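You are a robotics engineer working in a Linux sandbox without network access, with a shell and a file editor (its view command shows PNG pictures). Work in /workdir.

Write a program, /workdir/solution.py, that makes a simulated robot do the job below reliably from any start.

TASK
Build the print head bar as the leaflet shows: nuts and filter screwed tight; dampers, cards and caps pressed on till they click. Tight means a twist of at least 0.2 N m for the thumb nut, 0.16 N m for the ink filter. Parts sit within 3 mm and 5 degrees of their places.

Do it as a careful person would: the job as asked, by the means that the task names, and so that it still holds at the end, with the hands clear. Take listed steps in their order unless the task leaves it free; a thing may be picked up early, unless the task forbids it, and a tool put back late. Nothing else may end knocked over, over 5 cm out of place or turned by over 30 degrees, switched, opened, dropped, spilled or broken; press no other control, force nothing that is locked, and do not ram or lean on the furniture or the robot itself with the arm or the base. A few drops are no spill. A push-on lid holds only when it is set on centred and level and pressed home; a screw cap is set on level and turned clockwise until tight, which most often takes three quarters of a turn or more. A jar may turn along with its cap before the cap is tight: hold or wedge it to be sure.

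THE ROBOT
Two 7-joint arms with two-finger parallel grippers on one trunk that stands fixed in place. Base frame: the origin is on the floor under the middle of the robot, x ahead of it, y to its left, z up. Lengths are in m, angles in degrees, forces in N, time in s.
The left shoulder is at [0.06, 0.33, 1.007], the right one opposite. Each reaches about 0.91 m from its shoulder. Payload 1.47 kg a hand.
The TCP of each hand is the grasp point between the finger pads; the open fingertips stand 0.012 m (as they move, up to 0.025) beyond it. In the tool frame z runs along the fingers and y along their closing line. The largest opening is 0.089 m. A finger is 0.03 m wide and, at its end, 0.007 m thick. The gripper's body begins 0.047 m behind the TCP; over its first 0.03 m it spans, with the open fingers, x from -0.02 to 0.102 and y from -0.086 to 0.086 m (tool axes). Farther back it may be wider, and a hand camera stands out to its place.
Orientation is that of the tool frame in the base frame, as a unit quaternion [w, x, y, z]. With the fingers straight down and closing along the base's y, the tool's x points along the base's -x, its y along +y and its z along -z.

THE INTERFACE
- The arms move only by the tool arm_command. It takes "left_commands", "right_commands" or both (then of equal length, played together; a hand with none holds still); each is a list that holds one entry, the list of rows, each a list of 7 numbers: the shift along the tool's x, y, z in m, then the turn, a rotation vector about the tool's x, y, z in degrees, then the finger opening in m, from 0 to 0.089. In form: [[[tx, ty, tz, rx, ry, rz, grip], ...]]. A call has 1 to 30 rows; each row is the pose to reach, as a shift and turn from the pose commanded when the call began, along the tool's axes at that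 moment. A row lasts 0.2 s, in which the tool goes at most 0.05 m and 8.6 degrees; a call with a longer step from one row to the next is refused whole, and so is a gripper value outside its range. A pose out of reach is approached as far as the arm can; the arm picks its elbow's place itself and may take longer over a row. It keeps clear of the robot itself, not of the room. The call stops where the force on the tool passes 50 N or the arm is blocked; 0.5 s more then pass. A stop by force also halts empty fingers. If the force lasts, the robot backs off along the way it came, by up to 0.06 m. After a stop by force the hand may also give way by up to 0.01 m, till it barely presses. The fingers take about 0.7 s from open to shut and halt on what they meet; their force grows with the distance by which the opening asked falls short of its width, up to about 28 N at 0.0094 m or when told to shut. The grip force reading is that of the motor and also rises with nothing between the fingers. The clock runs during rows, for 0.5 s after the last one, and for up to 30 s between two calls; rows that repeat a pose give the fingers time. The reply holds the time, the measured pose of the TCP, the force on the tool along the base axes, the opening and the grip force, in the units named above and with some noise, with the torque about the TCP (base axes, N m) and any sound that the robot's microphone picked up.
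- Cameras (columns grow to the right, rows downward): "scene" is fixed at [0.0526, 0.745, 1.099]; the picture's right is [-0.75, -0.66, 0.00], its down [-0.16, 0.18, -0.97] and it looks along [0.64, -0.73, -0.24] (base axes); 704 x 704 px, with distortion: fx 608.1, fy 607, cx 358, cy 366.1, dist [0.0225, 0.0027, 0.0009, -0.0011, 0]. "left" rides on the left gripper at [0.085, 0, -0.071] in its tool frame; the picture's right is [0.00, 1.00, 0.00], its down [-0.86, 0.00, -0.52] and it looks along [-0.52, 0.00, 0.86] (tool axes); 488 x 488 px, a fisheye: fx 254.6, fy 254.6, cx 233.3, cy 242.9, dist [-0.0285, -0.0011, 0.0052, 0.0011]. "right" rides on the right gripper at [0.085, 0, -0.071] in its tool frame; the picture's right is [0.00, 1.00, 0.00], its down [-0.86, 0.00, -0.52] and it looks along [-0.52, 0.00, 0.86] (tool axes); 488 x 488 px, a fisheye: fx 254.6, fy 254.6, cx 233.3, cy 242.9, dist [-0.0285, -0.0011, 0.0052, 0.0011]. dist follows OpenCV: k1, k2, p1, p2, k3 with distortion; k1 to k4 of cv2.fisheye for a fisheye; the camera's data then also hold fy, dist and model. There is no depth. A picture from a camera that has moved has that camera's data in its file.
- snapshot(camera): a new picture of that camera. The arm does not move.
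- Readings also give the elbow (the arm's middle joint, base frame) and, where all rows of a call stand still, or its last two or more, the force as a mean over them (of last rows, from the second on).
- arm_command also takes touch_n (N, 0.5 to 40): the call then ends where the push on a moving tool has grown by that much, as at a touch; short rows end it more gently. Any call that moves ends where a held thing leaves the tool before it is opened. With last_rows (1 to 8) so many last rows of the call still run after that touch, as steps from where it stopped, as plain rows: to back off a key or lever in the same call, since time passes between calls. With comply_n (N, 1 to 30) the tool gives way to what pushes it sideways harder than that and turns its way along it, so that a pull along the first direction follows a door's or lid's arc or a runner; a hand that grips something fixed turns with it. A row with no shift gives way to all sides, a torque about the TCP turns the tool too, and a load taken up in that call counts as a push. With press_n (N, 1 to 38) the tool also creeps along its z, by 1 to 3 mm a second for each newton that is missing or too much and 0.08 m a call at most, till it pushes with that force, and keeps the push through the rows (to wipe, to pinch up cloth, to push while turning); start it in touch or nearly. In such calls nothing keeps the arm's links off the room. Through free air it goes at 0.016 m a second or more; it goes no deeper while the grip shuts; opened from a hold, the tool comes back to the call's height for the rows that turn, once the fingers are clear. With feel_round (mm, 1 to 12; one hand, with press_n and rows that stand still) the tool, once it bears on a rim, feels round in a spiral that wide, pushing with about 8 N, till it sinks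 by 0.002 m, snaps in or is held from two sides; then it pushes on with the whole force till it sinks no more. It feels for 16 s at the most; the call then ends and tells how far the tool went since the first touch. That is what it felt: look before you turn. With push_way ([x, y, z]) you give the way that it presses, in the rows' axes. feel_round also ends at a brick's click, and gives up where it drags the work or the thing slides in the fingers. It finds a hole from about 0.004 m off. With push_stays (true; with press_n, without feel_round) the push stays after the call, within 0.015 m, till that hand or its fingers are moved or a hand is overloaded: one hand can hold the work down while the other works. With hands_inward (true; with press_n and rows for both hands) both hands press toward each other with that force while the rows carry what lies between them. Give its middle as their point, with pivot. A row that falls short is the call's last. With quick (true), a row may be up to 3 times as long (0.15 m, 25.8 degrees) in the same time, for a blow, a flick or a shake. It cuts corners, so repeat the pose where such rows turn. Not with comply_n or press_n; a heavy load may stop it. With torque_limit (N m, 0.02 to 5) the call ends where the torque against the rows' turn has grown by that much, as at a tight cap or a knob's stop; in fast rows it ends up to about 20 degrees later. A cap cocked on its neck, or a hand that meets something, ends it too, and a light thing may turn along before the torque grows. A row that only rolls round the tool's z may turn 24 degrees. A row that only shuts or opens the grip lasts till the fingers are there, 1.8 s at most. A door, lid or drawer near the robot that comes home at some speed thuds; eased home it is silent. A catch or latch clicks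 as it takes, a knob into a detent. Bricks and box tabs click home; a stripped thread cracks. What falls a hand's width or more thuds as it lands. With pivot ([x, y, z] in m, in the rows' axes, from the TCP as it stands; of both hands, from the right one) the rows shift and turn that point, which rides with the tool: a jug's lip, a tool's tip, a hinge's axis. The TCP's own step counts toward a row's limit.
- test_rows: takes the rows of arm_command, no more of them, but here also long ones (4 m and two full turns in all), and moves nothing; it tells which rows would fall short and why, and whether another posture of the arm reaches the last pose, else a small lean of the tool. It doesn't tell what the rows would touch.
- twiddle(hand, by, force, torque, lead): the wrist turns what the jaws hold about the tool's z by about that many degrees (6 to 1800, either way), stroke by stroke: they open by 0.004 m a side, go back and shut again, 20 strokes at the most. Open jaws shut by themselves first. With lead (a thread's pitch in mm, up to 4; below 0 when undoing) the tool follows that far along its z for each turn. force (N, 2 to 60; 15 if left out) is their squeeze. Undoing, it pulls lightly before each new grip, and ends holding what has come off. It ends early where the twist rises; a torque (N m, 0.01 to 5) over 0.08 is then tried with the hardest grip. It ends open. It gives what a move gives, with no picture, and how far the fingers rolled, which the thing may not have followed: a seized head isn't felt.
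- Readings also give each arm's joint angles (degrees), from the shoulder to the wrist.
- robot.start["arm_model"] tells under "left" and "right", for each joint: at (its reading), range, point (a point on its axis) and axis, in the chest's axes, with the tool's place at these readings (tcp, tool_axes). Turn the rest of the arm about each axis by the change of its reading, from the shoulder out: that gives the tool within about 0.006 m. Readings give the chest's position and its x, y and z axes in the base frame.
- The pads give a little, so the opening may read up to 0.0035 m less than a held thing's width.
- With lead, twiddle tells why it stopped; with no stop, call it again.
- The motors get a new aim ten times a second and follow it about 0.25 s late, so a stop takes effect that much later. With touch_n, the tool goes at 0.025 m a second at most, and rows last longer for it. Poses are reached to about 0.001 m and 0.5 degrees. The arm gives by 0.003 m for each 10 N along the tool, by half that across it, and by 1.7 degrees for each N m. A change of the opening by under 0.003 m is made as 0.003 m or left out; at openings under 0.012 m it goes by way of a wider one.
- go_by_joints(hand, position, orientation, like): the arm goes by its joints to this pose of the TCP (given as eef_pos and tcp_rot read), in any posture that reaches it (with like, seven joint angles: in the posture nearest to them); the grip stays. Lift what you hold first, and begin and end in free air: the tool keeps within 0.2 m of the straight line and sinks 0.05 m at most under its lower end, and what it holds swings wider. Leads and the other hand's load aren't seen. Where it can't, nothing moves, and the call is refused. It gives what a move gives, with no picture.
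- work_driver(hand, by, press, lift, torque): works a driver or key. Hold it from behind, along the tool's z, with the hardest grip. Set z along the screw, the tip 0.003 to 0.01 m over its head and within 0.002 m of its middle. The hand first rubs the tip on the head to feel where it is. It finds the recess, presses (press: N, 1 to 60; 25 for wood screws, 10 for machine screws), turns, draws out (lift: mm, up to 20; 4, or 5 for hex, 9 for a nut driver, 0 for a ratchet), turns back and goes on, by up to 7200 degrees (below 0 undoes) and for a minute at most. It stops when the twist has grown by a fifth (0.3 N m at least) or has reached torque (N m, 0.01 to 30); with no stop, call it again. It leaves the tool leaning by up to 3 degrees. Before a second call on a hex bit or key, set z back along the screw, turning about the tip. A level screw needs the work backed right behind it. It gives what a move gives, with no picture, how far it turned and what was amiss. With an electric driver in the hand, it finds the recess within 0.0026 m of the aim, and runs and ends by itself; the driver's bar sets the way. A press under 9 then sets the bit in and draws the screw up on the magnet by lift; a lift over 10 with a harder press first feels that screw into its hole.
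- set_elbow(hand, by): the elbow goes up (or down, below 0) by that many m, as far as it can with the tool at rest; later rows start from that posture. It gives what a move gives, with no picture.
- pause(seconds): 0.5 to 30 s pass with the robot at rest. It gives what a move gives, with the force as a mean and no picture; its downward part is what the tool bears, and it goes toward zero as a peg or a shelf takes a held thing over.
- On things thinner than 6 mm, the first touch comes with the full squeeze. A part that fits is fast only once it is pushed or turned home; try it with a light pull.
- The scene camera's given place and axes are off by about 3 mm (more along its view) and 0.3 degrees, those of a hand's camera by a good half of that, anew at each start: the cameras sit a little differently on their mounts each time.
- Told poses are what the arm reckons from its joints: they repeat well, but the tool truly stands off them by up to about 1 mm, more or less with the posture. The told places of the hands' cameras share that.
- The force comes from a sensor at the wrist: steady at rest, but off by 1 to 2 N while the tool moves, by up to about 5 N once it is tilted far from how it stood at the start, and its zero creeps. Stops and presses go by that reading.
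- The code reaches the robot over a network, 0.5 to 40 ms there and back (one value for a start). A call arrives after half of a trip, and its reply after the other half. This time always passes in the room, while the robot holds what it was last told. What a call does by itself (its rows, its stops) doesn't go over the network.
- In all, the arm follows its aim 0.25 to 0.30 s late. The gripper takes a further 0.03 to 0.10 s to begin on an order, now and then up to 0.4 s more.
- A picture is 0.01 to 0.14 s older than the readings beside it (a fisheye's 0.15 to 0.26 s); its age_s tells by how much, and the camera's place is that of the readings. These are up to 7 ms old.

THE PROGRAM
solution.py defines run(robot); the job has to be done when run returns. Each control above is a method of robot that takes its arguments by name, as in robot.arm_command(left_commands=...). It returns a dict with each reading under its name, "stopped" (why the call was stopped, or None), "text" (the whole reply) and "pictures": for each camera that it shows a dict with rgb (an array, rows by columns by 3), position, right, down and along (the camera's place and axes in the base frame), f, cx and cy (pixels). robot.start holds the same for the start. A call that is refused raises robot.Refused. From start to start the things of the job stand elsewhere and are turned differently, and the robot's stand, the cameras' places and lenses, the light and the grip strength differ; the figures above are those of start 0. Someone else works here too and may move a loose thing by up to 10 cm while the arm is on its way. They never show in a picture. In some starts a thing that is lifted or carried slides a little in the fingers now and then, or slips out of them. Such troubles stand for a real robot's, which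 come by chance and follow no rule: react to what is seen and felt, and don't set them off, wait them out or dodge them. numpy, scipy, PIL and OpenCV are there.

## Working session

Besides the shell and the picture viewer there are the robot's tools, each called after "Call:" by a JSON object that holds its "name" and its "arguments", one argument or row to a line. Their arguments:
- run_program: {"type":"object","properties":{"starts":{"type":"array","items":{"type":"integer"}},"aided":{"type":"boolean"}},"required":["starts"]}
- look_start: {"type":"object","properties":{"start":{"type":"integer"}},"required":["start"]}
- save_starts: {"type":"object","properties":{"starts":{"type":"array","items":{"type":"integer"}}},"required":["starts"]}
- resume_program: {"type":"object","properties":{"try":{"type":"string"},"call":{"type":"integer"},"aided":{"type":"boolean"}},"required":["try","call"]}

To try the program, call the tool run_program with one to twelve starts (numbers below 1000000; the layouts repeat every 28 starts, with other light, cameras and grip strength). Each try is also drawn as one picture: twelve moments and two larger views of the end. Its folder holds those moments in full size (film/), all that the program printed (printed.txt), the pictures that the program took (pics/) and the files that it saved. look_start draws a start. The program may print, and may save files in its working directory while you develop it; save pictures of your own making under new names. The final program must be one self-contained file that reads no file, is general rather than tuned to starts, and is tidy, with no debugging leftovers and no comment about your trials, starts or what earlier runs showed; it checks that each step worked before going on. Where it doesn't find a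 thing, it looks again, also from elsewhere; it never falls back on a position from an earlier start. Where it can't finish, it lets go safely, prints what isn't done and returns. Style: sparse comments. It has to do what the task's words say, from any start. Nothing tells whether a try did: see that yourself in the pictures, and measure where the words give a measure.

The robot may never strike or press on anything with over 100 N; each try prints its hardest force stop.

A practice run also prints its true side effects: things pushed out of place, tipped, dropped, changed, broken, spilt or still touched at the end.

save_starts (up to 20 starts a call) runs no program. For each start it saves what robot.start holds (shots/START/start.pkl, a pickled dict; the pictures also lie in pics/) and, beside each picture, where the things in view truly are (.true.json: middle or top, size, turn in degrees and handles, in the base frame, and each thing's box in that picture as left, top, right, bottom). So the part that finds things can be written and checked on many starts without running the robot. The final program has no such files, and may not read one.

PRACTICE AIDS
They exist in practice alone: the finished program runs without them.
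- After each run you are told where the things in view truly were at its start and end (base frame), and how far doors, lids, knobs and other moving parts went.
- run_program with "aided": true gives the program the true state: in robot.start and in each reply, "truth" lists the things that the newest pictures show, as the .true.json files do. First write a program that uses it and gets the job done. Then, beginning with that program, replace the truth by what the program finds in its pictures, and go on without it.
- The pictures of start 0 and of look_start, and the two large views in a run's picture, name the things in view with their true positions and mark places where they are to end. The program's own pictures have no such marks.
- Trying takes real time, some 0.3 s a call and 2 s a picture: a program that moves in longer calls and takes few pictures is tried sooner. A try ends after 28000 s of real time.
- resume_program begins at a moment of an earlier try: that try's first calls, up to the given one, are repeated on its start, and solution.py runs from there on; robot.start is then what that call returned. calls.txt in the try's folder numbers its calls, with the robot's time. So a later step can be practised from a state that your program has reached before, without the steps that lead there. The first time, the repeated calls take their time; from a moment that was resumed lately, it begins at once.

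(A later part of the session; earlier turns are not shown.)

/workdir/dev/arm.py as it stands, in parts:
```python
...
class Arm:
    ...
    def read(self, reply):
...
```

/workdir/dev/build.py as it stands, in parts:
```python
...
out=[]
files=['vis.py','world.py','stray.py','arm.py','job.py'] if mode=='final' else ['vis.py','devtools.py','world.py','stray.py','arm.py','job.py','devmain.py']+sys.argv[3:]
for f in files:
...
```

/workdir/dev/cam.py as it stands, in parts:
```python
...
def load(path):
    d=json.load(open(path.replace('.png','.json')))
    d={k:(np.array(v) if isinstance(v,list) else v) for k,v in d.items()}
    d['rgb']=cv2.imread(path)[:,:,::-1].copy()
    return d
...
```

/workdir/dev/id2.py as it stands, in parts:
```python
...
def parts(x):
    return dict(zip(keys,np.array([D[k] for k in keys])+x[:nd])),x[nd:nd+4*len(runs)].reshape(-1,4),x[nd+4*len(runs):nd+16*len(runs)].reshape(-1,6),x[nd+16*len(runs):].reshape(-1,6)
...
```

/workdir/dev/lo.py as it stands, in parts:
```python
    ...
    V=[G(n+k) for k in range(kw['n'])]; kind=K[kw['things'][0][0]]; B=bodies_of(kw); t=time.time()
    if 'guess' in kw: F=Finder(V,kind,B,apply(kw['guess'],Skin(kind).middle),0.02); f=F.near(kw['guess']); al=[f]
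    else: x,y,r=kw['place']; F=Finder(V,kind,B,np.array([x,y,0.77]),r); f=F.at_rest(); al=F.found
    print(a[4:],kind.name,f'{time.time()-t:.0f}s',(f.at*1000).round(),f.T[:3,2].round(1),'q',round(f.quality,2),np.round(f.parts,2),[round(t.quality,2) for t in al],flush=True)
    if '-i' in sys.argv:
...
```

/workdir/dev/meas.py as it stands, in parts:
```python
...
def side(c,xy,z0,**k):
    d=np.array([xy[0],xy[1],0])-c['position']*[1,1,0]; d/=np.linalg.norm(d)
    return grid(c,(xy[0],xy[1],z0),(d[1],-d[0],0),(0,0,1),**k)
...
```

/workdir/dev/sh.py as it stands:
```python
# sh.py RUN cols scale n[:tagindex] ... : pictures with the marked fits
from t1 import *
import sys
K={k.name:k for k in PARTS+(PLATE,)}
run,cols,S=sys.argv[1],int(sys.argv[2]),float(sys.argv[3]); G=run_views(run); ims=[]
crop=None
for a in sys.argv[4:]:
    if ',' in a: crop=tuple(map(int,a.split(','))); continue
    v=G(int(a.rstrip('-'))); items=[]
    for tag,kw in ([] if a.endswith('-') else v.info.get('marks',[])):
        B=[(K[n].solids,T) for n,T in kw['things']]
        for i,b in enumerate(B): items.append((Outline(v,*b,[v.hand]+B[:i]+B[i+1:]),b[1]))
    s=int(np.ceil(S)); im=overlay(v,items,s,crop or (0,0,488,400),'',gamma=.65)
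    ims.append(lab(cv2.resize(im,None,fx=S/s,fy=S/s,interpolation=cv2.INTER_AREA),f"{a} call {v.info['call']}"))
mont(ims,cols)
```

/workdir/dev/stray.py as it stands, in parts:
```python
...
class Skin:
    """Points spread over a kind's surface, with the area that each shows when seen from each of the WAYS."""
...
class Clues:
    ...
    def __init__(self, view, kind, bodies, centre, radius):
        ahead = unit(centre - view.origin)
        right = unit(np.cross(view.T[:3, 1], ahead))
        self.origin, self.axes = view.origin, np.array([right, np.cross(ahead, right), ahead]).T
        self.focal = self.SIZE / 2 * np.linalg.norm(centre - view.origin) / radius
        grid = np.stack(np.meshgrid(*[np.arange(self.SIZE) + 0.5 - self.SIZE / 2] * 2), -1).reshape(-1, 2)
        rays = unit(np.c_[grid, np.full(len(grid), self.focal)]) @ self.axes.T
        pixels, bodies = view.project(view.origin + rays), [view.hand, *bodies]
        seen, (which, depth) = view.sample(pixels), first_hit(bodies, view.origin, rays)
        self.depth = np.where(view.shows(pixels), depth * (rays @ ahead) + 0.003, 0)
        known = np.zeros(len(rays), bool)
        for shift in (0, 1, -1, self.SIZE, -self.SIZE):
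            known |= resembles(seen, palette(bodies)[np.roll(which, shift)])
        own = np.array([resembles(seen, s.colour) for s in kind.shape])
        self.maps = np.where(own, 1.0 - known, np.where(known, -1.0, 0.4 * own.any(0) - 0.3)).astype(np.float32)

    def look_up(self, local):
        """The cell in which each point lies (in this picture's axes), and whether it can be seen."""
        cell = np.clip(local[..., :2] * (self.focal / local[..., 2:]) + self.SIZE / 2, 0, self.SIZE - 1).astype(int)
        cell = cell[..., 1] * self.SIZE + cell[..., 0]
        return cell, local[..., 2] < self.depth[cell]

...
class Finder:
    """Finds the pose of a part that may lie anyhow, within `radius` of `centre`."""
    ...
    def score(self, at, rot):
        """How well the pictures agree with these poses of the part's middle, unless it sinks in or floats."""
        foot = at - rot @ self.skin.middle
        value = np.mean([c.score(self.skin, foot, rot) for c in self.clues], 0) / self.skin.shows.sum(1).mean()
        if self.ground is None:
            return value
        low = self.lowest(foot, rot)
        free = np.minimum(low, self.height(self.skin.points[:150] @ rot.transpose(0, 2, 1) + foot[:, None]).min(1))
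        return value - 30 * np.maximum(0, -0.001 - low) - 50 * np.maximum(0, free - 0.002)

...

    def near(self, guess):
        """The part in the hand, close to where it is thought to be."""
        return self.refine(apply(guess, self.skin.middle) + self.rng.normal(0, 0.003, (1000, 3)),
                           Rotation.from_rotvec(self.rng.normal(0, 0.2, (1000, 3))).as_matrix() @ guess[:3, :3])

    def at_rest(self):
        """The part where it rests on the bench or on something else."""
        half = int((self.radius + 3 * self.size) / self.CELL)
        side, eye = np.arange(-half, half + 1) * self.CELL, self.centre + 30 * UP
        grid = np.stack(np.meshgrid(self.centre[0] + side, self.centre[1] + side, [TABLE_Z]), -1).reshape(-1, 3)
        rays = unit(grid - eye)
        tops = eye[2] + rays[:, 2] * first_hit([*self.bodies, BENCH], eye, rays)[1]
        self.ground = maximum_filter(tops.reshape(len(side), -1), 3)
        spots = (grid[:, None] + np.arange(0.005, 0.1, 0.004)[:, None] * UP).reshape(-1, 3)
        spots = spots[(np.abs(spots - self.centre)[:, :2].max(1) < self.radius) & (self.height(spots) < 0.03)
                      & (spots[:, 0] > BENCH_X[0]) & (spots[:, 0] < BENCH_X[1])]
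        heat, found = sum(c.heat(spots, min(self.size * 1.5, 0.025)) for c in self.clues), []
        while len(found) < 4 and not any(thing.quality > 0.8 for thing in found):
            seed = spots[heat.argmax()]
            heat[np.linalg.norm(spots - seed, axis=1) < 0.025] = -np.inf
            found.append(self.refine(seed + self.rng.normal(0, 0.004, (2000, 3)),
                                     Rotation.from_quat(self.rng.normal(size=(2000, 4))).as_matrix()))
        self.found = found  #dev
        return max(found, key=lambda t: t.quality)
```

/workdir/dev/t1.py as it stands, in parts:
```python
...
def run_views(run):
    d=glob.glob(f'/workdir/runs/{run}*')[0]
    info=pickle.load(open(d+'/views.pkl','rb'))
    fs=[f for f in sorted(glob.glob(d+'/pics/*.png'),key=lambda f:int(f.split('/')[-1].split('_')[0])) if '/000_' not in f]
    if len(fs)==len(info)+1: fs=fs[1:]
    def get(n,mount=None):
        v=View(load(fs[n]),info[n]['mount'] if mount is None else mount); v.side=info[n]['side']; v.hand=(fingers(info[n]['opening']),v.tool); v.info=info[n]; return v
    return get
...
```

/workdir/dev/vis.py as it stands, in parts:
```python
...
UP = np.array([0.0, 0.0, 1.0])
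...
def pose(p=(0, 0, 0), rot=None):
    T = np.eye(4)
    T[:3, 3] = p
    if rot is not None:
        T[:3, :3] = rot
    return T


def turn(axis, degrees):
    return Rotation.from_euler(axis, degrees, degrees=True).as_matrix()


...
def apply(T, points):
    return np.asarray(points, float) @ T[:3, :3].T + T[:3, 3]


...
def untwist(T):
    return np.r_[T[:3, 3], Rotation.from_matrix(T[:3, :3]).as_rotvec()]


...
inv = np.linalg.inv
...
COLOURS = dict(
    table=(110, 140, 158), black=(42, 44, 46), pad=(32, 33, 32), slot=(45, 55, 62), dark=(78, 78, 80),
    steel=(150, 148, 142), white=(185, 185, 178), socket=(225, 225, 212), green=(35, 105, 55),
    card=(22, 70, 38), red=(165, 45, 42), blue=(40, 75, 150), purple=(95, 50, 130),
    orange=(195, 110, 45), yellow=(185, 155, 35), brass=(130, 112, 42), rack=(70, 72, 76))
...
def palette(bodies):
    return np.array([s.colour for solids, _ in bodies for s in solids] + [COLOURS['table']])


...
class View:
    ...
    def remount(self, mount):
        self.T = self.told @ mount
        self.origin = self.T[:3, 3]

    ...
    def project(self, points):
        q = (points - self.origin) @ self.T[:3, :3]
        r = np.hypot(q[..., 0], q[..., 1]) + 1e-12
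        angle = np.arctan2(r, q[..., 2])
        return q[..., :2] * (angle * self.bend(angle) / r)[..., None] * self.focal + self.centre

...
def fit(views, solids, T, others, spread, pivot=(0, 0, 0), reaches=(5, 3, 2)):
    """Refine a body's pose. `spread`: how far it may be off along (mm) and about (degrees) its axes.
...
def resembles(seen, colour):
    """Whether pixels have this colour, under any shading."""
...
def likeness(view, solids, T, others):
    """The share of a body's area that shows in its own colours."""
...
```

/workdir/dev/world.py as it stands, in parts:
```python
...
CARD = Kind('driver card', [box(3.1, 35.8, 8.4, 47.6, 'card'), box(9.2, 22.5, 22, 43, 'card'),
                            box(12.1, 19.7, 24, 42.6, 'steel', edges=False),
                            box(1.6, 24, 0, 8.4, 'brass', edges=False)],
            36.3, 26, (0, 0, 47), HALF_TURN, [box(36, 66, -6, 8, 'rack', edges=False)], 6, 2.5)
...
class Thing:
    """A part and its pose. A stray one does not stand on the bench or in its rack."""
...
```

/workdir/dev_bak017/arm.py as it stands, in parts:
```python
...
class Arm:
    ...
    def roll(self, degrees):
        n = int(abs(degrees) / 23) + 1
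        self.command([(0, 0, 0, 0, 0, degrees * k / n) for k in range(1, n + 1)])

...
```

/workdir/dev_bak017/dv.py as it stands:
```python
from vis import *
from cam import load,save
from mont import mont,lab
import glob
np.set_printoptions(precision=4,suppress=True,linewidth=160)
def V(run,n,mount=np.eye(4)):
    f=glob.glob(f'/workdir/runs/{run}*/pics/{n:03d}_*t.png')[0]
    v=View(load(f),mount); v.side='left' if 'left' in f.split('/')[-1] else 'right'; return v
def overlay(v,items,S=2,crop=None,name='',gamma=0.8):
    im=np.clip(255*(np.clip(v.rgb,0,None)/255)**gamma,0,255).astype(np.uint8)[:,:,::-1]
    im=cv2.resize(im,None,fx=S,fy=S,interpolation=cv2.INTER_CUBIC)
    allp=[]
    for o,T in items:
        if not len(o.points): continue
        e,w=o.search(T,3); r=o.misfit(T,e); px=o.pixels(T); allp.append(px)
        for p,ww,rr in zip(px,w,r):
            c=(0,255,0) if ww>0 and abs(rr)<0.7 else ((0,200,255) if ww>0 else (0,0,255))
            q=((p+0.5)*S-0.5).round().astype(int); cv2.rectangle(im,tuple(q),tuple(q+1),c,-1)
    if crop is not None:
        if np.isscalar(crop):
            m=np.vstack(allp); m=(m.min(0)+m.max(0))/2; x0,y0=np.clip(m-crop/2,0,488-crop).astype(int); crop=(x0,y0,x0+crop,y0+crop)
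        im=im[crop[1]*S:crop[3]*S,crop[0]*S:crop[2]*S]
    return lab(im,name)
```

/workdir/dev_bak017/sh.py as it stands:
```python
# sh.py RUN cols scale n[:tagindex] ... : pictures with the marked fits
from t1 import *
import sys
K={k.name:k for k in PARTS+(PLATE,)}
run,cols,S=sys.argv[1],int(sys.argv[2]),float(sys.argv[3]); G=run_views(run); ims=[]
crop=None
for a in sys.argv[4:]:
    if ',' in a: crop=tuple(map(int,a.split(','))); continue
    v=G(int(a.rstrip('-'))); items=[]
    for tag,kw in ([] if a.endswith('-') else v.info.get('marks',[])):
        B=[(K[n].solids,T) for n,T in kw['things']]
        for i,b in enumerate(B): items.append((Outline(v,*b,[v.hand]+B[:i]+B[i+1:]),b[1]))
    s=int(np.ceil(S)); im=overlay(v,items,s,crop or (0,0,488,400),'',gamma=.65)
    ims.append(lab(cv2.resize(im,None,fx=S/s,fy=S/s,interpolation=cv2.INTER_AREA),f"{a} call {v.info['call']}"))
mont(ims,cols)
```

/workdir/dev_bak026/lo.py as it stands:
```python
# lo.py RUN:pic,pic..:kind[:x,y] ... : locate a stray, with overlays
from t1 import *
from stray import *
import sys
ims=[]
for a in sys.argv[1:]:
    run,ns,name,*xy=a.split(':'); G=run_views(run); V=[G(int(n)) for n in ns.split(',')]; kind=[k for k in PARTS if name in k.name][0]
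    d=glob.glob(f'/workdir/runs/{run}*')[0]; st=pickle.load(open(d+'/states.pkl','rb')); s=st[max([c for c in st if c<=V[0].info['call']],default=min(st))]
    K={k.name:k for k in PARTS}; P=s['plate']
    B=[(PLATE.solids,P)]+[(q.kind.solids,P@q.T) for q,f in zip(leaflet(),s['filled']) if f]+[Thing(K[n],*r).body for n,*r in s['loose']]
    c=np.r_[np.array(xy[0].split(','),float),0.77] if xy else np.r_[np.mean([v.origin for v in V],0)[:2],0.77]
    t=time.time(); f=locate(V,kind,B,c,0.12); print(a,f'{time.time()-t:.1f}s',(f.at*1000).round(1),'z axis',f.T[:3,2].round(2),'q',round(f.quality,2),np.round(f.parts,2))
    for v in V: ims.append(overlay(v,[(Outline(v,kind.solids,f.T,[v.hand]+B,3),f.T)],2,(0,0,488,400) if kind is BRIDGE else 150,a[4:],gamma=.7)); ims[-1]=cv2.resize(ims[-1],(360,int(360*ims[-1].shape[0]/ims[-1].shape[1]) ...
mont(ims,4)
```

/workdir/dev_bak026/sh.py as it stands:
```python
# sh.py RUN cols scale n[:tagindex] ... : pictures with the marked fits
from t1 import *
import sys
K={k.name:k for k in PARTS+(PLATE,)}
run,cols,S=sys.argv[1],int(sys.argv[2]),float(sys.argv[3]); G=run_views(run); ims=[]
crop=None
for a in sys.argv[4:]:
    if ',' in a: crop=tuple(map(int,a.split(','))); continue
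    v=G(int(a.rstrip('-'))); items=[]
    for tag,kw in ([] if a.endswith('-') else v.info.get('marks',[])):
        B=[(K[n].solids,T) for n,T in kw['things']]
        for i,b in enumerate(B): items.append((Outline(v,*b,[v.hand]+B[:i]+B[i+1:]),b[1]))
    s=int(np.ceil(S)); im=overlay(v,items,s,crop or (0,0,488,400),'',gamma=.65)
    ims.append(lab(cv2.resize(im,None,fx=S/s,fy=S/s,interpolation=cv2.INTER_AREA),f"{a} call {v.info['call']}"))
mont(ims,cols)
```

View /workdir/v/m.png

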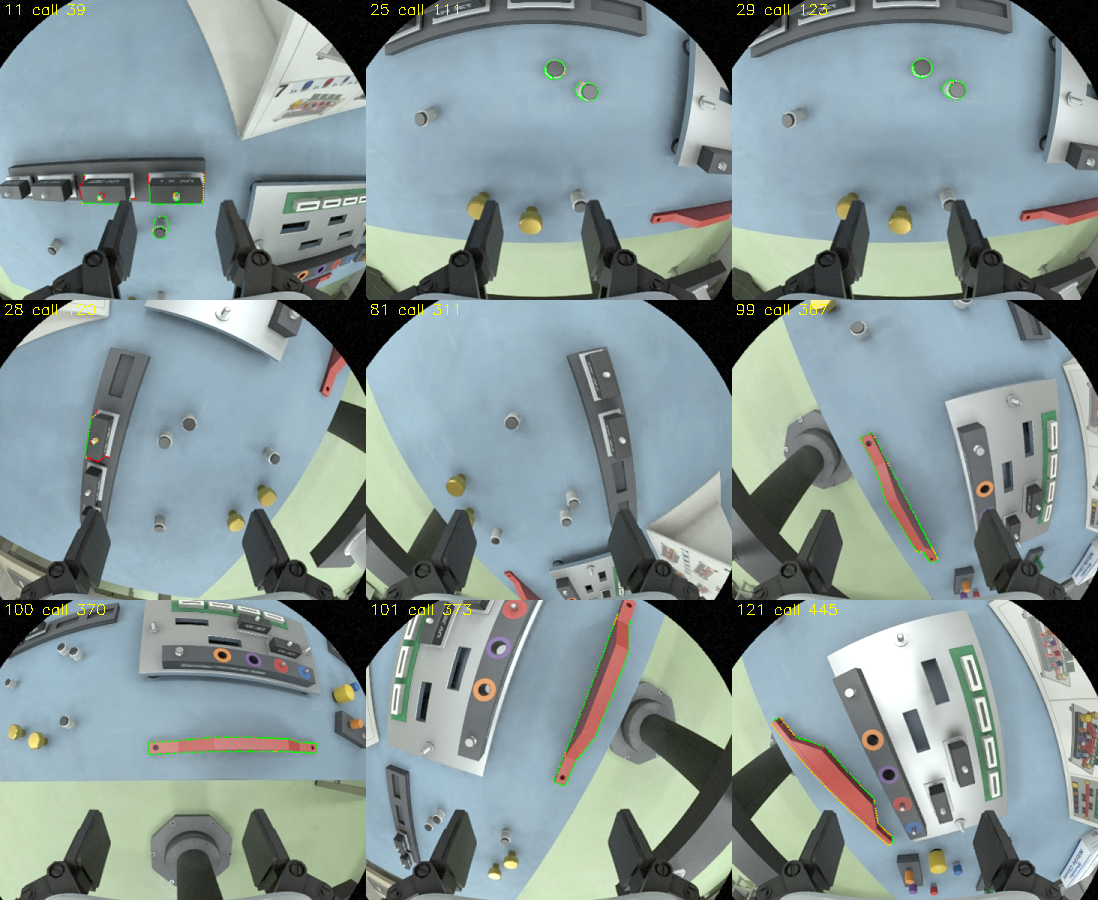

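```bash
cd /workdir/dev; awk '/^    \[/{n=substr($1,2)+0} n>=460&&n<=492' /workdir/runs/027_start204/log.txt | grep -v picture | sed -E 's/ M=\[[^]]*\]//; s/ F=\[[^]]*\]//; s/  +/ /g' | cut -c1-230; python3 - <<'EOF'
from t1 import *
for r in ('027_start203','027_start207','027_start200'):
    info=pickle.load(open(f'/workdir/runs/{r}/views.pkl','rb'))
    print(r,[(v['n'],kw['things'][0][0][-4:]) for v in info for tag,kw in v.get('marks',[]) if 'guess' in kw])
EOF
```

```text
! study clamp bridge at 0.550,-0.014 pics 124: [537. -17. 748.] [0.96 0.27 0.04] q0.96 [0.96 1.15]
! pinch 0.86 0.034 second True [561.2 -44.6 773.3] yaw 105.4 tilt 2.2 -75
 [461] t=811.0 r p=[559.8 -45.8 834.4] w=42.1 g=0.1 j=[ 48 29 -21 103 12 48 97] 
 [462] t=813.8 r p=[561. -43.3 789. ] w=42.1 g=0.0 j=[ 47 34 -19 104 14 43 96] 
 [463] t=815.7 r p=[561.7 -45.1 773.6] w=42.1 g=0.1 j=[ 47 35 -19 104 15 41 95] 
tool off [ 0.58 -0.35 -0.23] [0. 0. 0.]
 [464] t=817.1 r p=[561.3 -45.6 773.9] w=33.9 g=27.3 j=[ 47 35 -19 104 15 41 95] 
 [465] t=819.0 r p=[561.4 -44.8 794. ] w=33.9 g=27.3 j=[ 47 33 -19 104 14 43 96] 
 [466] t=821.4 r p=[561.9 -45.4 950.3] w=33.9 g=27.2 j=[ 49 21 -22 95 7 64 100] 
 [467] t=825.2 r p=[561.5 -44.5 949.9] w=33.9 g=27.5 j=[ -3 21 35 99 -3 59 -59] 
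 [468] t=828.5 l p=[541.4 125.2 998. ] w=88.9 g=0.1 j=[ 11 26 -14 94 -121 -66 -35] 
 [469] t=830.5 r p=[ 584.9 -129.8 965.5] w=33.9 g=27.9 j=[-21 10 30 117 54 49 -32] 
 [470] t=832.2 r p=[584.4 -40.2 966.4] w=33.9 g=27.9 j=[-13 14 34 114 54 39 -25] 
 [471] t=833.9 l p=[542.5 35.2 997.5] w=30.8 g=0.0 j=[ 19 28 -12 88 -121 -59 -26] 
 [472] t=835.1 r p=[584.4 -40.6 966.4] w=33.9 g=27.7 j=[-13 14 34 114 54 39 -25] 
 [474] t=836.4 l p=[542.7 35.6 997.6] w=30.8 g=0.0 j=[ 19 28 -12 88 -121 -59 -26] 
 [476] t=840.5 l p=[549.9 0. 964.1] w=30.8 g=0.1 j=[ 22 33 -10 86 -119 -55 -26] 
 [477] t=841.7 l p=[549.9 0.2 964.2] w=30.8 g=0.0 j=[ 22 33 -10 86 -119 -55 -26] 
 [479] t=842.7 l p=[550.4 0.8 963.6] w=15.2 g=27.5 j=[ 22 33 -10 86 -119 -55 -26] 
 [480] t=843.6 r p=[583.8 -40.4 966.1] w=43.7 g=0.2 j=[-13 14 34 114 54 39 -25] 
 [481] t=847.6 r p=[ 575.7 -166.1 1000.8] w=43.7 g=0.0 j=[-23 5 26 117 54 57 -32] 
 [482] t=849.3 r p=[ 579.9 -400.3 959.5] w=43.7 g=0.0 j=[-25 1 17 122 3 42 -11] 
 [483] t=850.4 l p=[550.1 -0.4 964. ] w=15.2 g=28.0 j=[ 22 33 -10 86 -119 -55 -26] 
! refused it found no way there; nothing moved
 [485] t=853.7 l p=[520.2 301.3 963.7] w=15.2 g=27.9 j=[ 26 35 -46 82 -146 -78 66] 
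! refused it found no way there; nothing moved
 [487] t=856.7 l p=[545.3 37.3 873.9] w=15.2 g=27.9 j=[ 38 72 -46 26 -135 -90 109] left hand out of reach, approached as far as the arm can: row 12 (row 12: the arm is stretched; short by 0.019 m and 1.0 degrees)
! short [0.04 1.44]
 [488] t=857.9 l p=[545.4 37.7 885.9] w=15.2 g=27.9 j=[ 40 73 -62 28 -120 -93 106] left hand out of reach, approached as far as the arm can: row 1 (row 1: joint 6 at its end (1 is at the shoulder); short by 0.007 m and 0.0 degrees
! refused it found no way there; nothing moved
 [490] t=860.8 l p=[519. 300.7 949.5] w=15.2 g=28.2 j=[ 34 41 -61 85 -135 -80 58] 
! refused it found no way there; nothing moved
 [492] t=863.8 l p=[545.5 34.6 870.8] w=15.2 g=28.2 j=[ 39 74 -59 24 -123 -92 108] left hand out of reach, approached as far as the arm can: row 12 (row 12: joint 6 at its end (1 is at the shoulder); short by 0.016 m and 1.0 degre
! short [0.04 1.39]
027_start203 [(24, 'card'), (27, 'card'), (36, 'card'), (47, 'card'), (50, 'card'), (59, 'card'), (74, 'nsor'), (85, 'ater'), (88, 'ater')]
027_start207 [(83, 'nsor'), (97, 'ater')]
027_start200 [(21, 'head'), (35, 'head'), (79, 'head'), (93, 'head')]
```

```bash
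cd /workdir/dev; python3 lo.py -i 027_start203:24 027_start203:47 027_start203:85 | sed 's/np.float[0-9]*//g'
```

```text
start203:24 driver card 2s [542.  12. 834.] [ 0.4 -0.5  0.8] q 0.29 [0.57 0.26] [(0.29)]
start203:47 driver card 1s [545.  -5. 831.] [0.3 0.4 0.8] q 0.24 [0.56 0.19] [(0.24)]
start203:85 ink heater 1s [549.  -1. 831.] [0.2 0.2 1. ] q 0.31 [0.66 0.22] [(0.31)]
```

View /workdir/v/m.png

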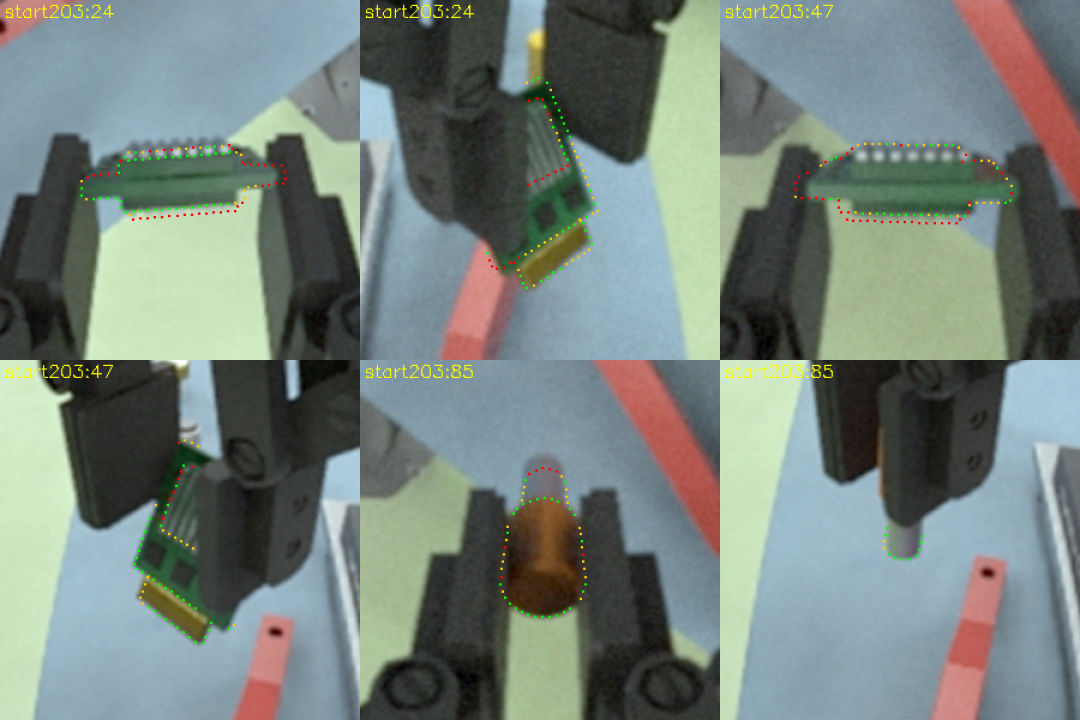

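```bash
cd /workdir/dev; python3 - <<'EOF'
s=open('stray.py').read()
a=s.index("    def near(self"); b=s.index("    def at_rest")
s=s[:a]+s[b:]
s=s.replace("""        if self.ground is None:
            return value
""","")
s+='''

def in_hand(own, side, kind, guess, bodies):
    """The pose of a held part, from its hand's picture and one taken from the side."""
    seen, _ = fit([side], *own.hand, [(kind.shape, guess), *bodies], (1.5, 1.5, 1.5, 0, 0, 0), reaches=(6, 4, 3, 2))
    side.remount(inv(side.told) @ own.tool @ inv(seen) @ side.T)
    middle, bodies, found = Skin(kind).middle, [own.hand, *bodies], []
    for shift, pitch in [(z, a) for z in (0, 0.005, -0.005) for a in (0, 8, -8, 18, -18)]:
        start = guess @ pose(middle + shift * UP, turn('y', pitch)) @ pose(-middle)
        T, shown = fit([own, side], kind.shape, start, bodies, (3, 0.3, 3, 1, 5, 3 * (kind is CARD)), middle, (9, 6, 4, 2))
        found.append(Thing(kind, T, shown * np.mean([likeness(v, kind.shape, T, bodies) for v in (own, side)]) ** 0.25))
        found[-1].parts = shown, (inv(seen) @ own.tool)[:3, 3] * 1000  #dev
    return max(found, key=lambda t: t.quality)
'''
open('stray.py','w').write(s)
s=open('lo.py').read()
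s=s.replace("F=Finder(V,kind,B,apply(kw['guess'],Skin(kind).middle),0.02); f=F.near(kw['guess']); al=[f]","f=in_hand(*V,kind,kw['guess'],B[1:]); d=untwist(inv(kw['guess'])@f.T); print(a[4:],kind.name[-6:],f'{time.time()-t:.0f}s',(d[:3]*1000).round(1),np.degrees(d[3:]).round(1),round(f.quality,2),round(f.parts[0],2),f.parts[1].round(1))")
s=s.replace("    print(a[4:],kind.name,f'{time","    if 'guess' not in kw: print(a[4:],kind.name,f'{time")
open('lo.py','w').write(s)
EOF
python3 lo.py -i 027_start203:24 027_start203:47 027_start203:85 ; python3 lo.py 027_start203:{27,36,50,59,74,88} 027_start207:{83,97} 027_start200:{21,35,79,93} 025_start22:{21,29,111,123}
```

```text
start203:24 r card 1s [-1.3  0.2 -2.4] [0.3 0.9 2.4] 0.64 0.72 [-0.8 -1.  -0.3]
start203:47 r card 1s [ 0.2 -0.  -0.8] [-0.   1.2 -0.2] 0.63 0.7 [-0.9  1.   0.9]
start203:85 heater 1s [ 0.6 -0.1 -3.4] [-0.  -1.4  0. ] 0.61 0.7 [-1.2  1.6  0.8]
start203:27 r card 1s [ 0.   0.2 -2.2] [0.3 0.1 2.6] 0.75 0.82 [-0.8 -1.2 -0.5]
start203:36 r card 1s [ 0.9 -0.2 -1.2] [-0.3 -1.6  1.7] 0.69 0.77 [-0.8 -1.2 -0.4]
start203:50 r card 1s [10.   0.  -2.5] [ -0.1 -14.6   0.2] 0.69 0.77 [-0.9  1.3  0.4]
start203:59 r card 1s [0.3 0.  0.3] [0.1 0.8 0.9] 0.7 0.77 [-0.6 -0.8 -0.2]
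start203:74 sensor 1s [-1.6 -0.  -0.2] [-0.1  1.2 -0. ] 0.9 0.96 [-0.4 -0.6  0.1]
start203:88 heater 1s [-0.2 -0.1 -0.4] [-0.1  5.5  0. ] 0.58 0.78 [-1.2  1.6  0.7]
start207:83 sensor 1s [-0.5 -0.2 -1.8] [-0.4  1.4  0. ] 0.91 0.96 [-0.1  1.5  0.6]
start207:97 heater 1s [-0.3  0.1 -3.5] [ 0.1  0.5 -0. ] 0.64 0.74 [-0.2  1.4  0.6]
start200:21 t head 1s [-0.  0. -7.] [-0.1  2.3 -0. ] 0.72 0.78 [ 0.  -0.5  0.7]
start200:35 t head 1s [-3.8  0.2 -2.4] [-0.   5.2  0. ] 0.73 0.78 [ 0.  -0.7  0.5]
start200:79 t head 1s [-0.3  0.2 -1.5] [ 0.6  2.9 -0. ] 0.77 0.82 [-1.5  0.6  0.2]
start200:93 t head 1s [-0.5 -0.  -3.4] [0.1 1.2 0. ] 0.67 0.73 [-0.1 -0.6 -0.1]
start22:21 sensor 1s [-0.5 -0.3 -1.5] [-0.4  0.7 -0. ] 0.87 0.92 [-1.7  1.1  0.8]
start22:29 heater 1s [-0.3 -0.1 -0.2] [-0.3 -0.7  0. ] 0.75 0.82 [ 0.3 -1.5 -0.1]
start22:111 r card 1s [ 1.3  0.1 -2.3] [0.  0.5 0.1] 0.7 0.77 [-0.3 -1.6  0.3]
start22:123 r card 1s [ 0.4 -0.1 -2. ] [-0.1  0.5 -0.4] 0.69 0.77 [-1.4  0.8  0.9]
```

View /workdir/v/m.png

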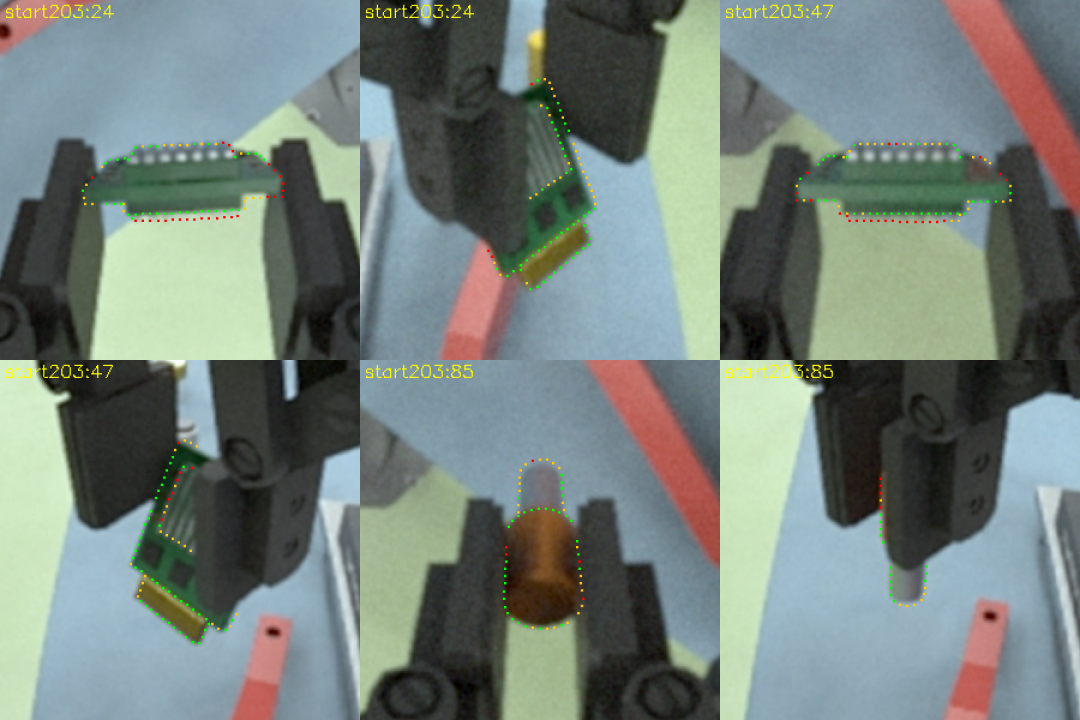

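```bash
cd /workdir/dev; python3 - <<'EOF'
import pickle,numpy as np
st=pickle.load(open('/workdir/runs/027_start202/states.pkl','rb'))
for c in (340,503): print(c,[(n[-4:],(T[:2,3]*1000).round().tolist(),round(q,2)) for n,T,q,s in st[c]['loose'] if 'card' in n or 'damp' in n])
EOF
python3 sh.py 027_start202 3 0.75 52- 53- 54- 97 98 99; cp ../v/m.png ../v/m1.png; python3 sh.py 027_start206 3 0.75 63- 64- 65- ; python3 -c "
import cv2,numpy as np
a,b=cv2.imread('/workdir/v/m1.png'),cv2.imread('/workdir/v/m.png'); cv2.imwrite('/workdir/v/m.png',np.vstack([a,b]))"
```

```text
340 [('card', [814.0, -341.0], np.float64(0.95)), ('card', [771.0, -257.0], np.float64(0.93)), ('card', [793.0, -299.0], np.float64(0.92)), ('card', [752.0, -224.0], np.float64(0.65)), ('mper', [593.0, 419.0], np.float64(0.79)), ('mper', [640.0, 240.0], np.float64(0.98)), ('mper', [590.0, 195.0], np.float64(0.93)), ('mper', [621.0, 321.0], np.float64(0.9))]
503 [('card', [814.0, -341.0], np.float64(0.95)), ('card', [771.0, -257.0], np.float64(0.93)), ('card', [793.0, -299.0], np.float64(0.92)), ('card', [752.0, -224.0], np.float64(0.65)), ('mper', [593.0, 419.0], np.float64(0.79)), ('mper', [621.0, 321.0], np.float64(0.9)), ('mper', [640.0, 240.0], np.float64(0.95))]
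```

View /workdir/v/m.png

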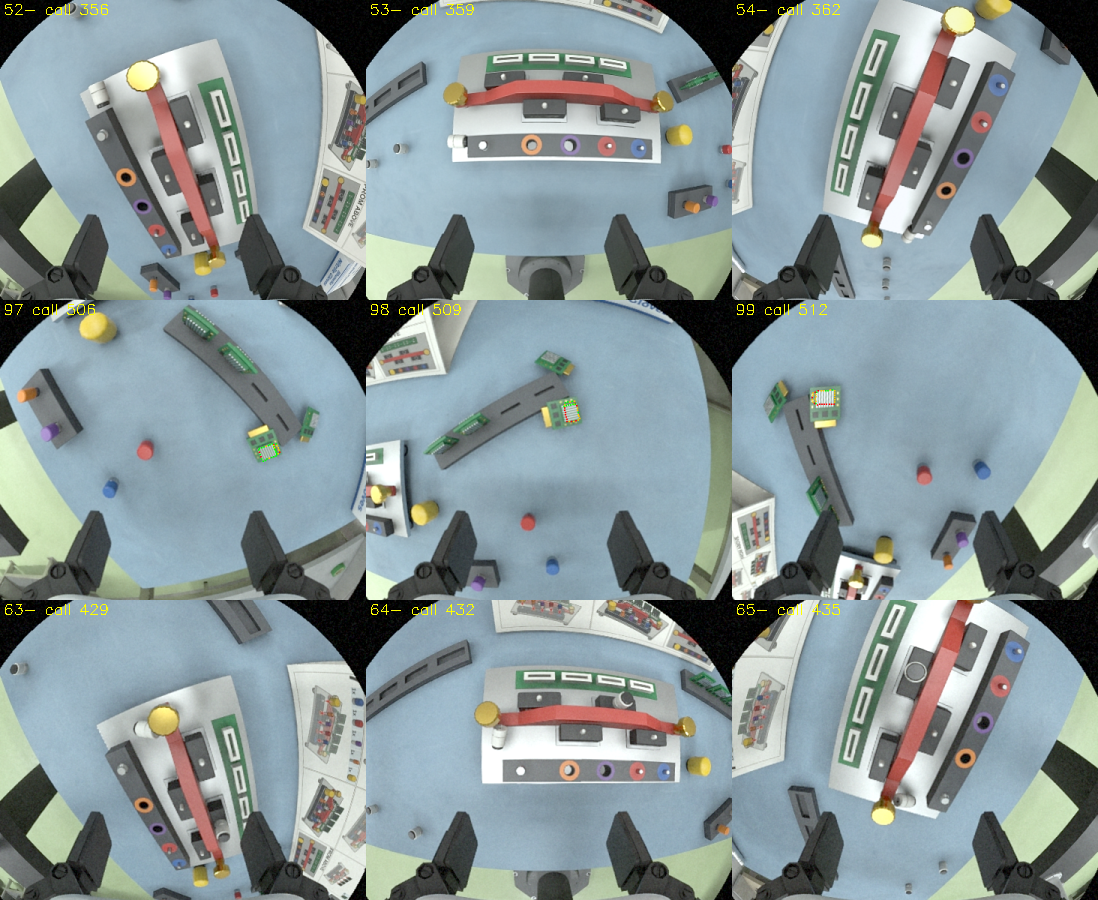

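```bash
cd /workdir/dev; awk '/^    \[/{n=substr($1,2)+0} n>=440&&n<=504' /workdir/runs/027_start202/log.txt | grep "^!\|SETB\|heard\|stopped" | sed -E 's/ M=\[[^]]*\]//; s/  +/ /g' | cut -c1-200; python3 - <<'EOF'
from t1 import *
ims=[]
for r,ns,p in (('027_start202',(52,53,54),(.640,.121,.776)),('027_start206',(63,64,65),(.663,.093,.776)),('025_start25',(79,80,81),(.684,.103,.786))):
    G=run_views(r)
    for n in ns:
        v=G(n); u=v.project(np.array(p)).astype(int); im=np.pad(np.clip(v.rgb,0,255).astype(np.uint8),((40,40),(40,40),(0,0)))[u[1]:u[1]+80,u[0]:u[0]+80]
        ims.append(cv2.resize(im,None,fx=3,fy=3,interpolation=cv2.INTER_CUBIC))
cv2.imwrite('/workdir/v/m.png',np.vstack([np.hstack(ims[k:k+3]) for k in (0,3,6)])[...,::-1])
EOF
```

```text
! study ink damper at 0.560,-0.270 pics 79: [ 549. -230. 741.] [-0.07 0.13 0.99] q0.10 [0.23 0.18]
! study ink damper at 0.730,0.450 pics 82: [727. 346. 741.] [-0.17 0.07 0.98] q0.00 [ 0.02 -0.03]
! wound [121.8, 18.1, -136.6, 152.7, 50.8, 23.6, -57.9]
! study ink damper at 0.560,0.450 pics 85: [475. 322. 744.] [0.04 0.55 0.84] q0.09 [0.2 0.2]
! study ink damper at 0.730,-0.450 pics 88: [ 821. -333. 767.] [-0.61 -0.55 0.58] q0.35 [0.66 0.27]
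! study ink damper at 0.814,-0.339 pics 91: [ 821. -340. 764.] [-0.62 -0.25 0.74] q0.31 [0.66 0.23]
! study ink damper at 0.560,-0.450 pics 94: [ 479. -380. 765.] [-0.04 0.25 -0.97] q0.05 [0.14 0.15]
! pinch 13.95 0.025 second False [ 815.5 -342.8 786.2] yaw 150.0 tilt 20.0 -30
SETBACK the ink damper slipped out of the fingers
```

View /workdir/v/m.png

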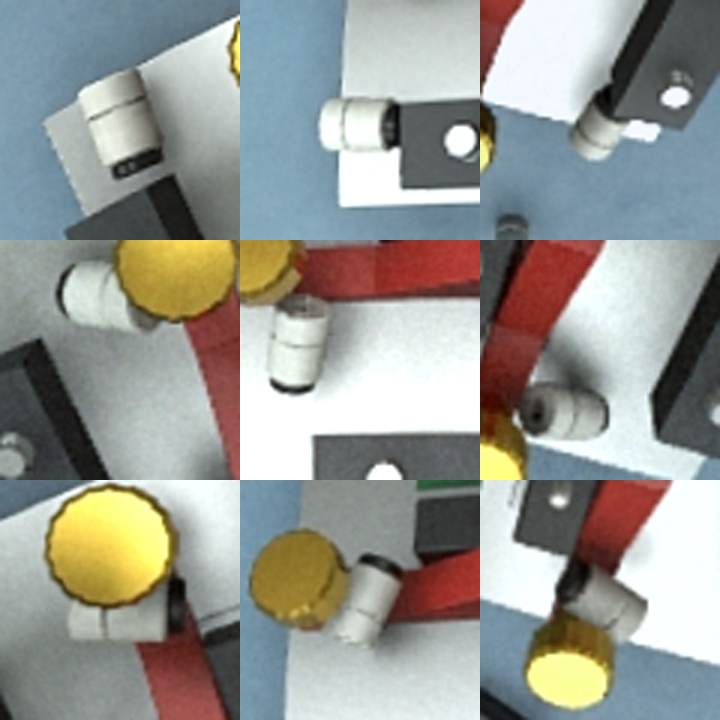

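```bash
cd /workdir/dev; python3 - <<'EOF'
s=open('stray.py').read()
old=s[s.index("        known = np.zeros(len(rays), bool)"):s.index("    def look_up")]
new='''        known, colours = np.zeros(len(rays), bool), palette(bodies)
        steel = (colours[which] == COLOURS['steel']).all(1)
        for shift in (0, 1, -1, self.SIZE, -self.SIZE):
            known |= resembles(seen, colours[np.roll(which, shift)])
        plain, marked = self.plain(seen, steel, 0.012 / radius)
        own = np.array([resembles(seen, s.colour) for s in kind.shape])
        known &= ~marked
        self.maps = np.where(own, 1.0 - known - 0.2 * plain, np.where(known, -1.0, 0.4 * own.any(0) - 0.3))

    def plain(self, seen, mask, width):
        """Where a bare metal surface looks as smooth as it should, and where it does not."""
        grey = seen.mean(1).reshape(self.SIZE, -1).astype(np.float32)
        mask = weight = cv2.erode(mask.reshape(grey.shape).astype(np.float32), np.ones((5, 5)))
        for _ in range(3):
            blurred = [cv2.GaussianBlur(a, (0, 0), width * self.SIZE / 2) for a in (weight * grey, weight)]
            off = np.abs(grey - blurred[0] / (blurred[1] + 1e-6))
            weight = mask / (1 + (off / 10) ** 2)
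        return (mask * (off < 8) > 0).ravel(), (mask * (off > 14) > 0).ravel()

'''
s=s.replace(old,new)
open('stray.py','w').write(s)
EOF
grep -o "study ink damper at [^ ]* pics [0-9]*" /workdir/runs/027_start20[26]/log.txt | sed 's/.*start//; s/.log.txt:study ink damper at//' | head -40 | tr '\n' ';'; echo; python3 lo.py 027_start202:{52,55,58,61,64} 027_start206:{63,66,69,72,75} 025_start21:{96,131} 025_start25:{79,149} 025_start23:57 | sed 's/np.float[0-9]*//g'
```

```text
202 0.685,0.026 pics 52;202 0.730,0.090 pics 55;202 0.730,-0.090 pics 58;202 0.660,-0.037 pics 61;202 0.560,0.090 pics 64;202 0.560,-0.090 pics 67;202 0.730,0.270 pics 70;202 0.560,0.270 pics 73;202 0.730,-0.270 pics 76;202 0.560,-0.270 pics 79;202 0.730,0.450 pics 82;202 0.560,0.450 pics 85;202 0.730,-0.450 pics 88;202 0.814,-0.339 pics 91;202 0.560,-0.450 pics 94;202 0.815,-0.342 pics 97;202 0.791,-0.378 pics 100;202 0.789,-0.379 pics 103;202 0.793,-0.375 pics 106;206 0.701,0.084 pics 56;206 0.713,0.065 pics 63;206 0.730,0.090 pics 66;206 0.657,0.089 pics 69;206 0.560,0.090 pics 72;206 0.668,0.111 pics 75;206 0.730,-0.090 pics 78;206 0.659,-0.035 pics 81;206 0.730,0.270 pics 84;206 0.560,-0.090 pics 87;206 0.560,0.270 pics 90;206 0.730,-0.270 pics 93;206 0.844,-0.273 pics 96;206 0.560,-0.270 pics 99;206 0.730,0.450 pics 102;206 0.560,0.450 pics 105;206 0.730,-0.450 pics 108;206 0.560,-0.450 pics 111;
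start202:52 ink damper 2s [641. 133. 774.] [-0.1 -1.   0. ] q 0.82 [1.   0.67] [(0.82)]
start202:55 ink damper 5s [658. 124. 770.] [-0.8 -0.6  0.2] q 0.42 [0.48 0.76] [(0.35), (0.42), (0.0), (0.3)]
start202:58 ink damper 4s [672. -33. 788.] [-0.9  0.   0.5] q 0.34 [0.52 0.43] [(0.17), (0.0), (0.34), (0.16)]
start202:61 ink damper 4s [660. -32. 781.] [ 0.9 -0.1 -0.5] q 0.57 [0.82 0.48] [(0.57), (0.44), (0.22), (0.54)]
start202:64 ink damper 1s [641. 133. 774.] [-0.1 -1.   0.1] q 0.86 [0.93 0.85] [(0.86)]
start206:63 ink damper 4s [651. 101. 786.] [ 0.8  0.1 -0.6] q 0.53 [0.56 0.92] [(0.53), (0.49), (0.43), (0.49)]
start206:66 ink damper 4s [661. 128. 773.] [ 0.3 -0.9 -0.3] q 0.56 [0.65 0.74] [(0.56), (0.31), (0.44), (0.0)]
start206:69 ink damper 4s [665. 126. 776.] [ 0.2 -0.9 -0.4] q 0.53 [0.58 0.84] [(0.53), (0.38), (0.43), (0.32)]
start206:72 ink damper 3s [676. 108. 786.] [-0.8  0.3 -0.5] q 0.94 [1.   0.87] [(0.33), (0.94)]
start206:75 ink damper 4s [669. 126. 780.] [-0.2 -0.8 -0.5] q 0.66 [0.7 0.9] [(0.66), (0.52), (0.4), (0.18)]
start21:96 ink damper 3s [674.  77. 763.] [ 0.  -0.9  0.5] q 0.33 [0.44 0.57] [(0.33), (0.19), (0.0), (0.2)]
start21:131 ink damper 3s [673.  99. 788.] [-0.6 -0.5 -0.6] q 0.53 [0.63 0.71] [(0.47), (0.53), (0.0), (0.35)]
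start25:79 ink damper 4s [670. 100. 789.] [ 1.   0.1 -0.2] q 0.45 [0.52 0.73] [(0.45), (0.0), (0.18), (0.28)]
start25:149 ink damper 4s [691. 100. 786.] [-0.9  0.4 -0.2] q 0.5 [0.59 0.72] [(0.5), (0.27), (0.45), (0.36)]
start23:57 ink damper 2s [690.  79. 791.] [0.  0.9 0.4] q 0.8 [0.88 0.82] [(0.8)]
```

```bash
cd /workdir/dev; python3 - <<'EOF'
from t1 import *
ims=[]
for r,ns,p in (('027_start202',(52,53,54),(.650,.11,.776)),('027_start206',(63,64,65),(.663,.093,.776)),('025_start25',(79,80,81),(.684,.103,.786))):
    G=run_views(r)
    for n in ns:
        v=G(n); u=v.project(np.array(p)).astype(int); im=np.pad(v.rgb,((60,60),(60,60),(0,0)))[u[1]:u[1]+120,u[0]:u[0]+120]
        b=cv2.GaussianBlur(im,(0,0),1.0); c=(b[...,0]-b[...,2])/(b.mean(2)+20)
        a=np.clip(im,0,255).astype(np.uint8); c=np.repeat(np.clip(128+c*900,0,255).astype(np.uint8)[...,None],3,2)
        ims.append(cv2.resize(np.hstack([a,c]),None,fx=1.5,fy=1.5,interpolation=cv2.INTER_CUBIC))
cv2.imwrite('/workdir/v/m.png',np.vstack([np.hstack(ims[k:k+3]) for k in (0,3,6)])[...,::-1])
EOF
```

```text
(no output)
```

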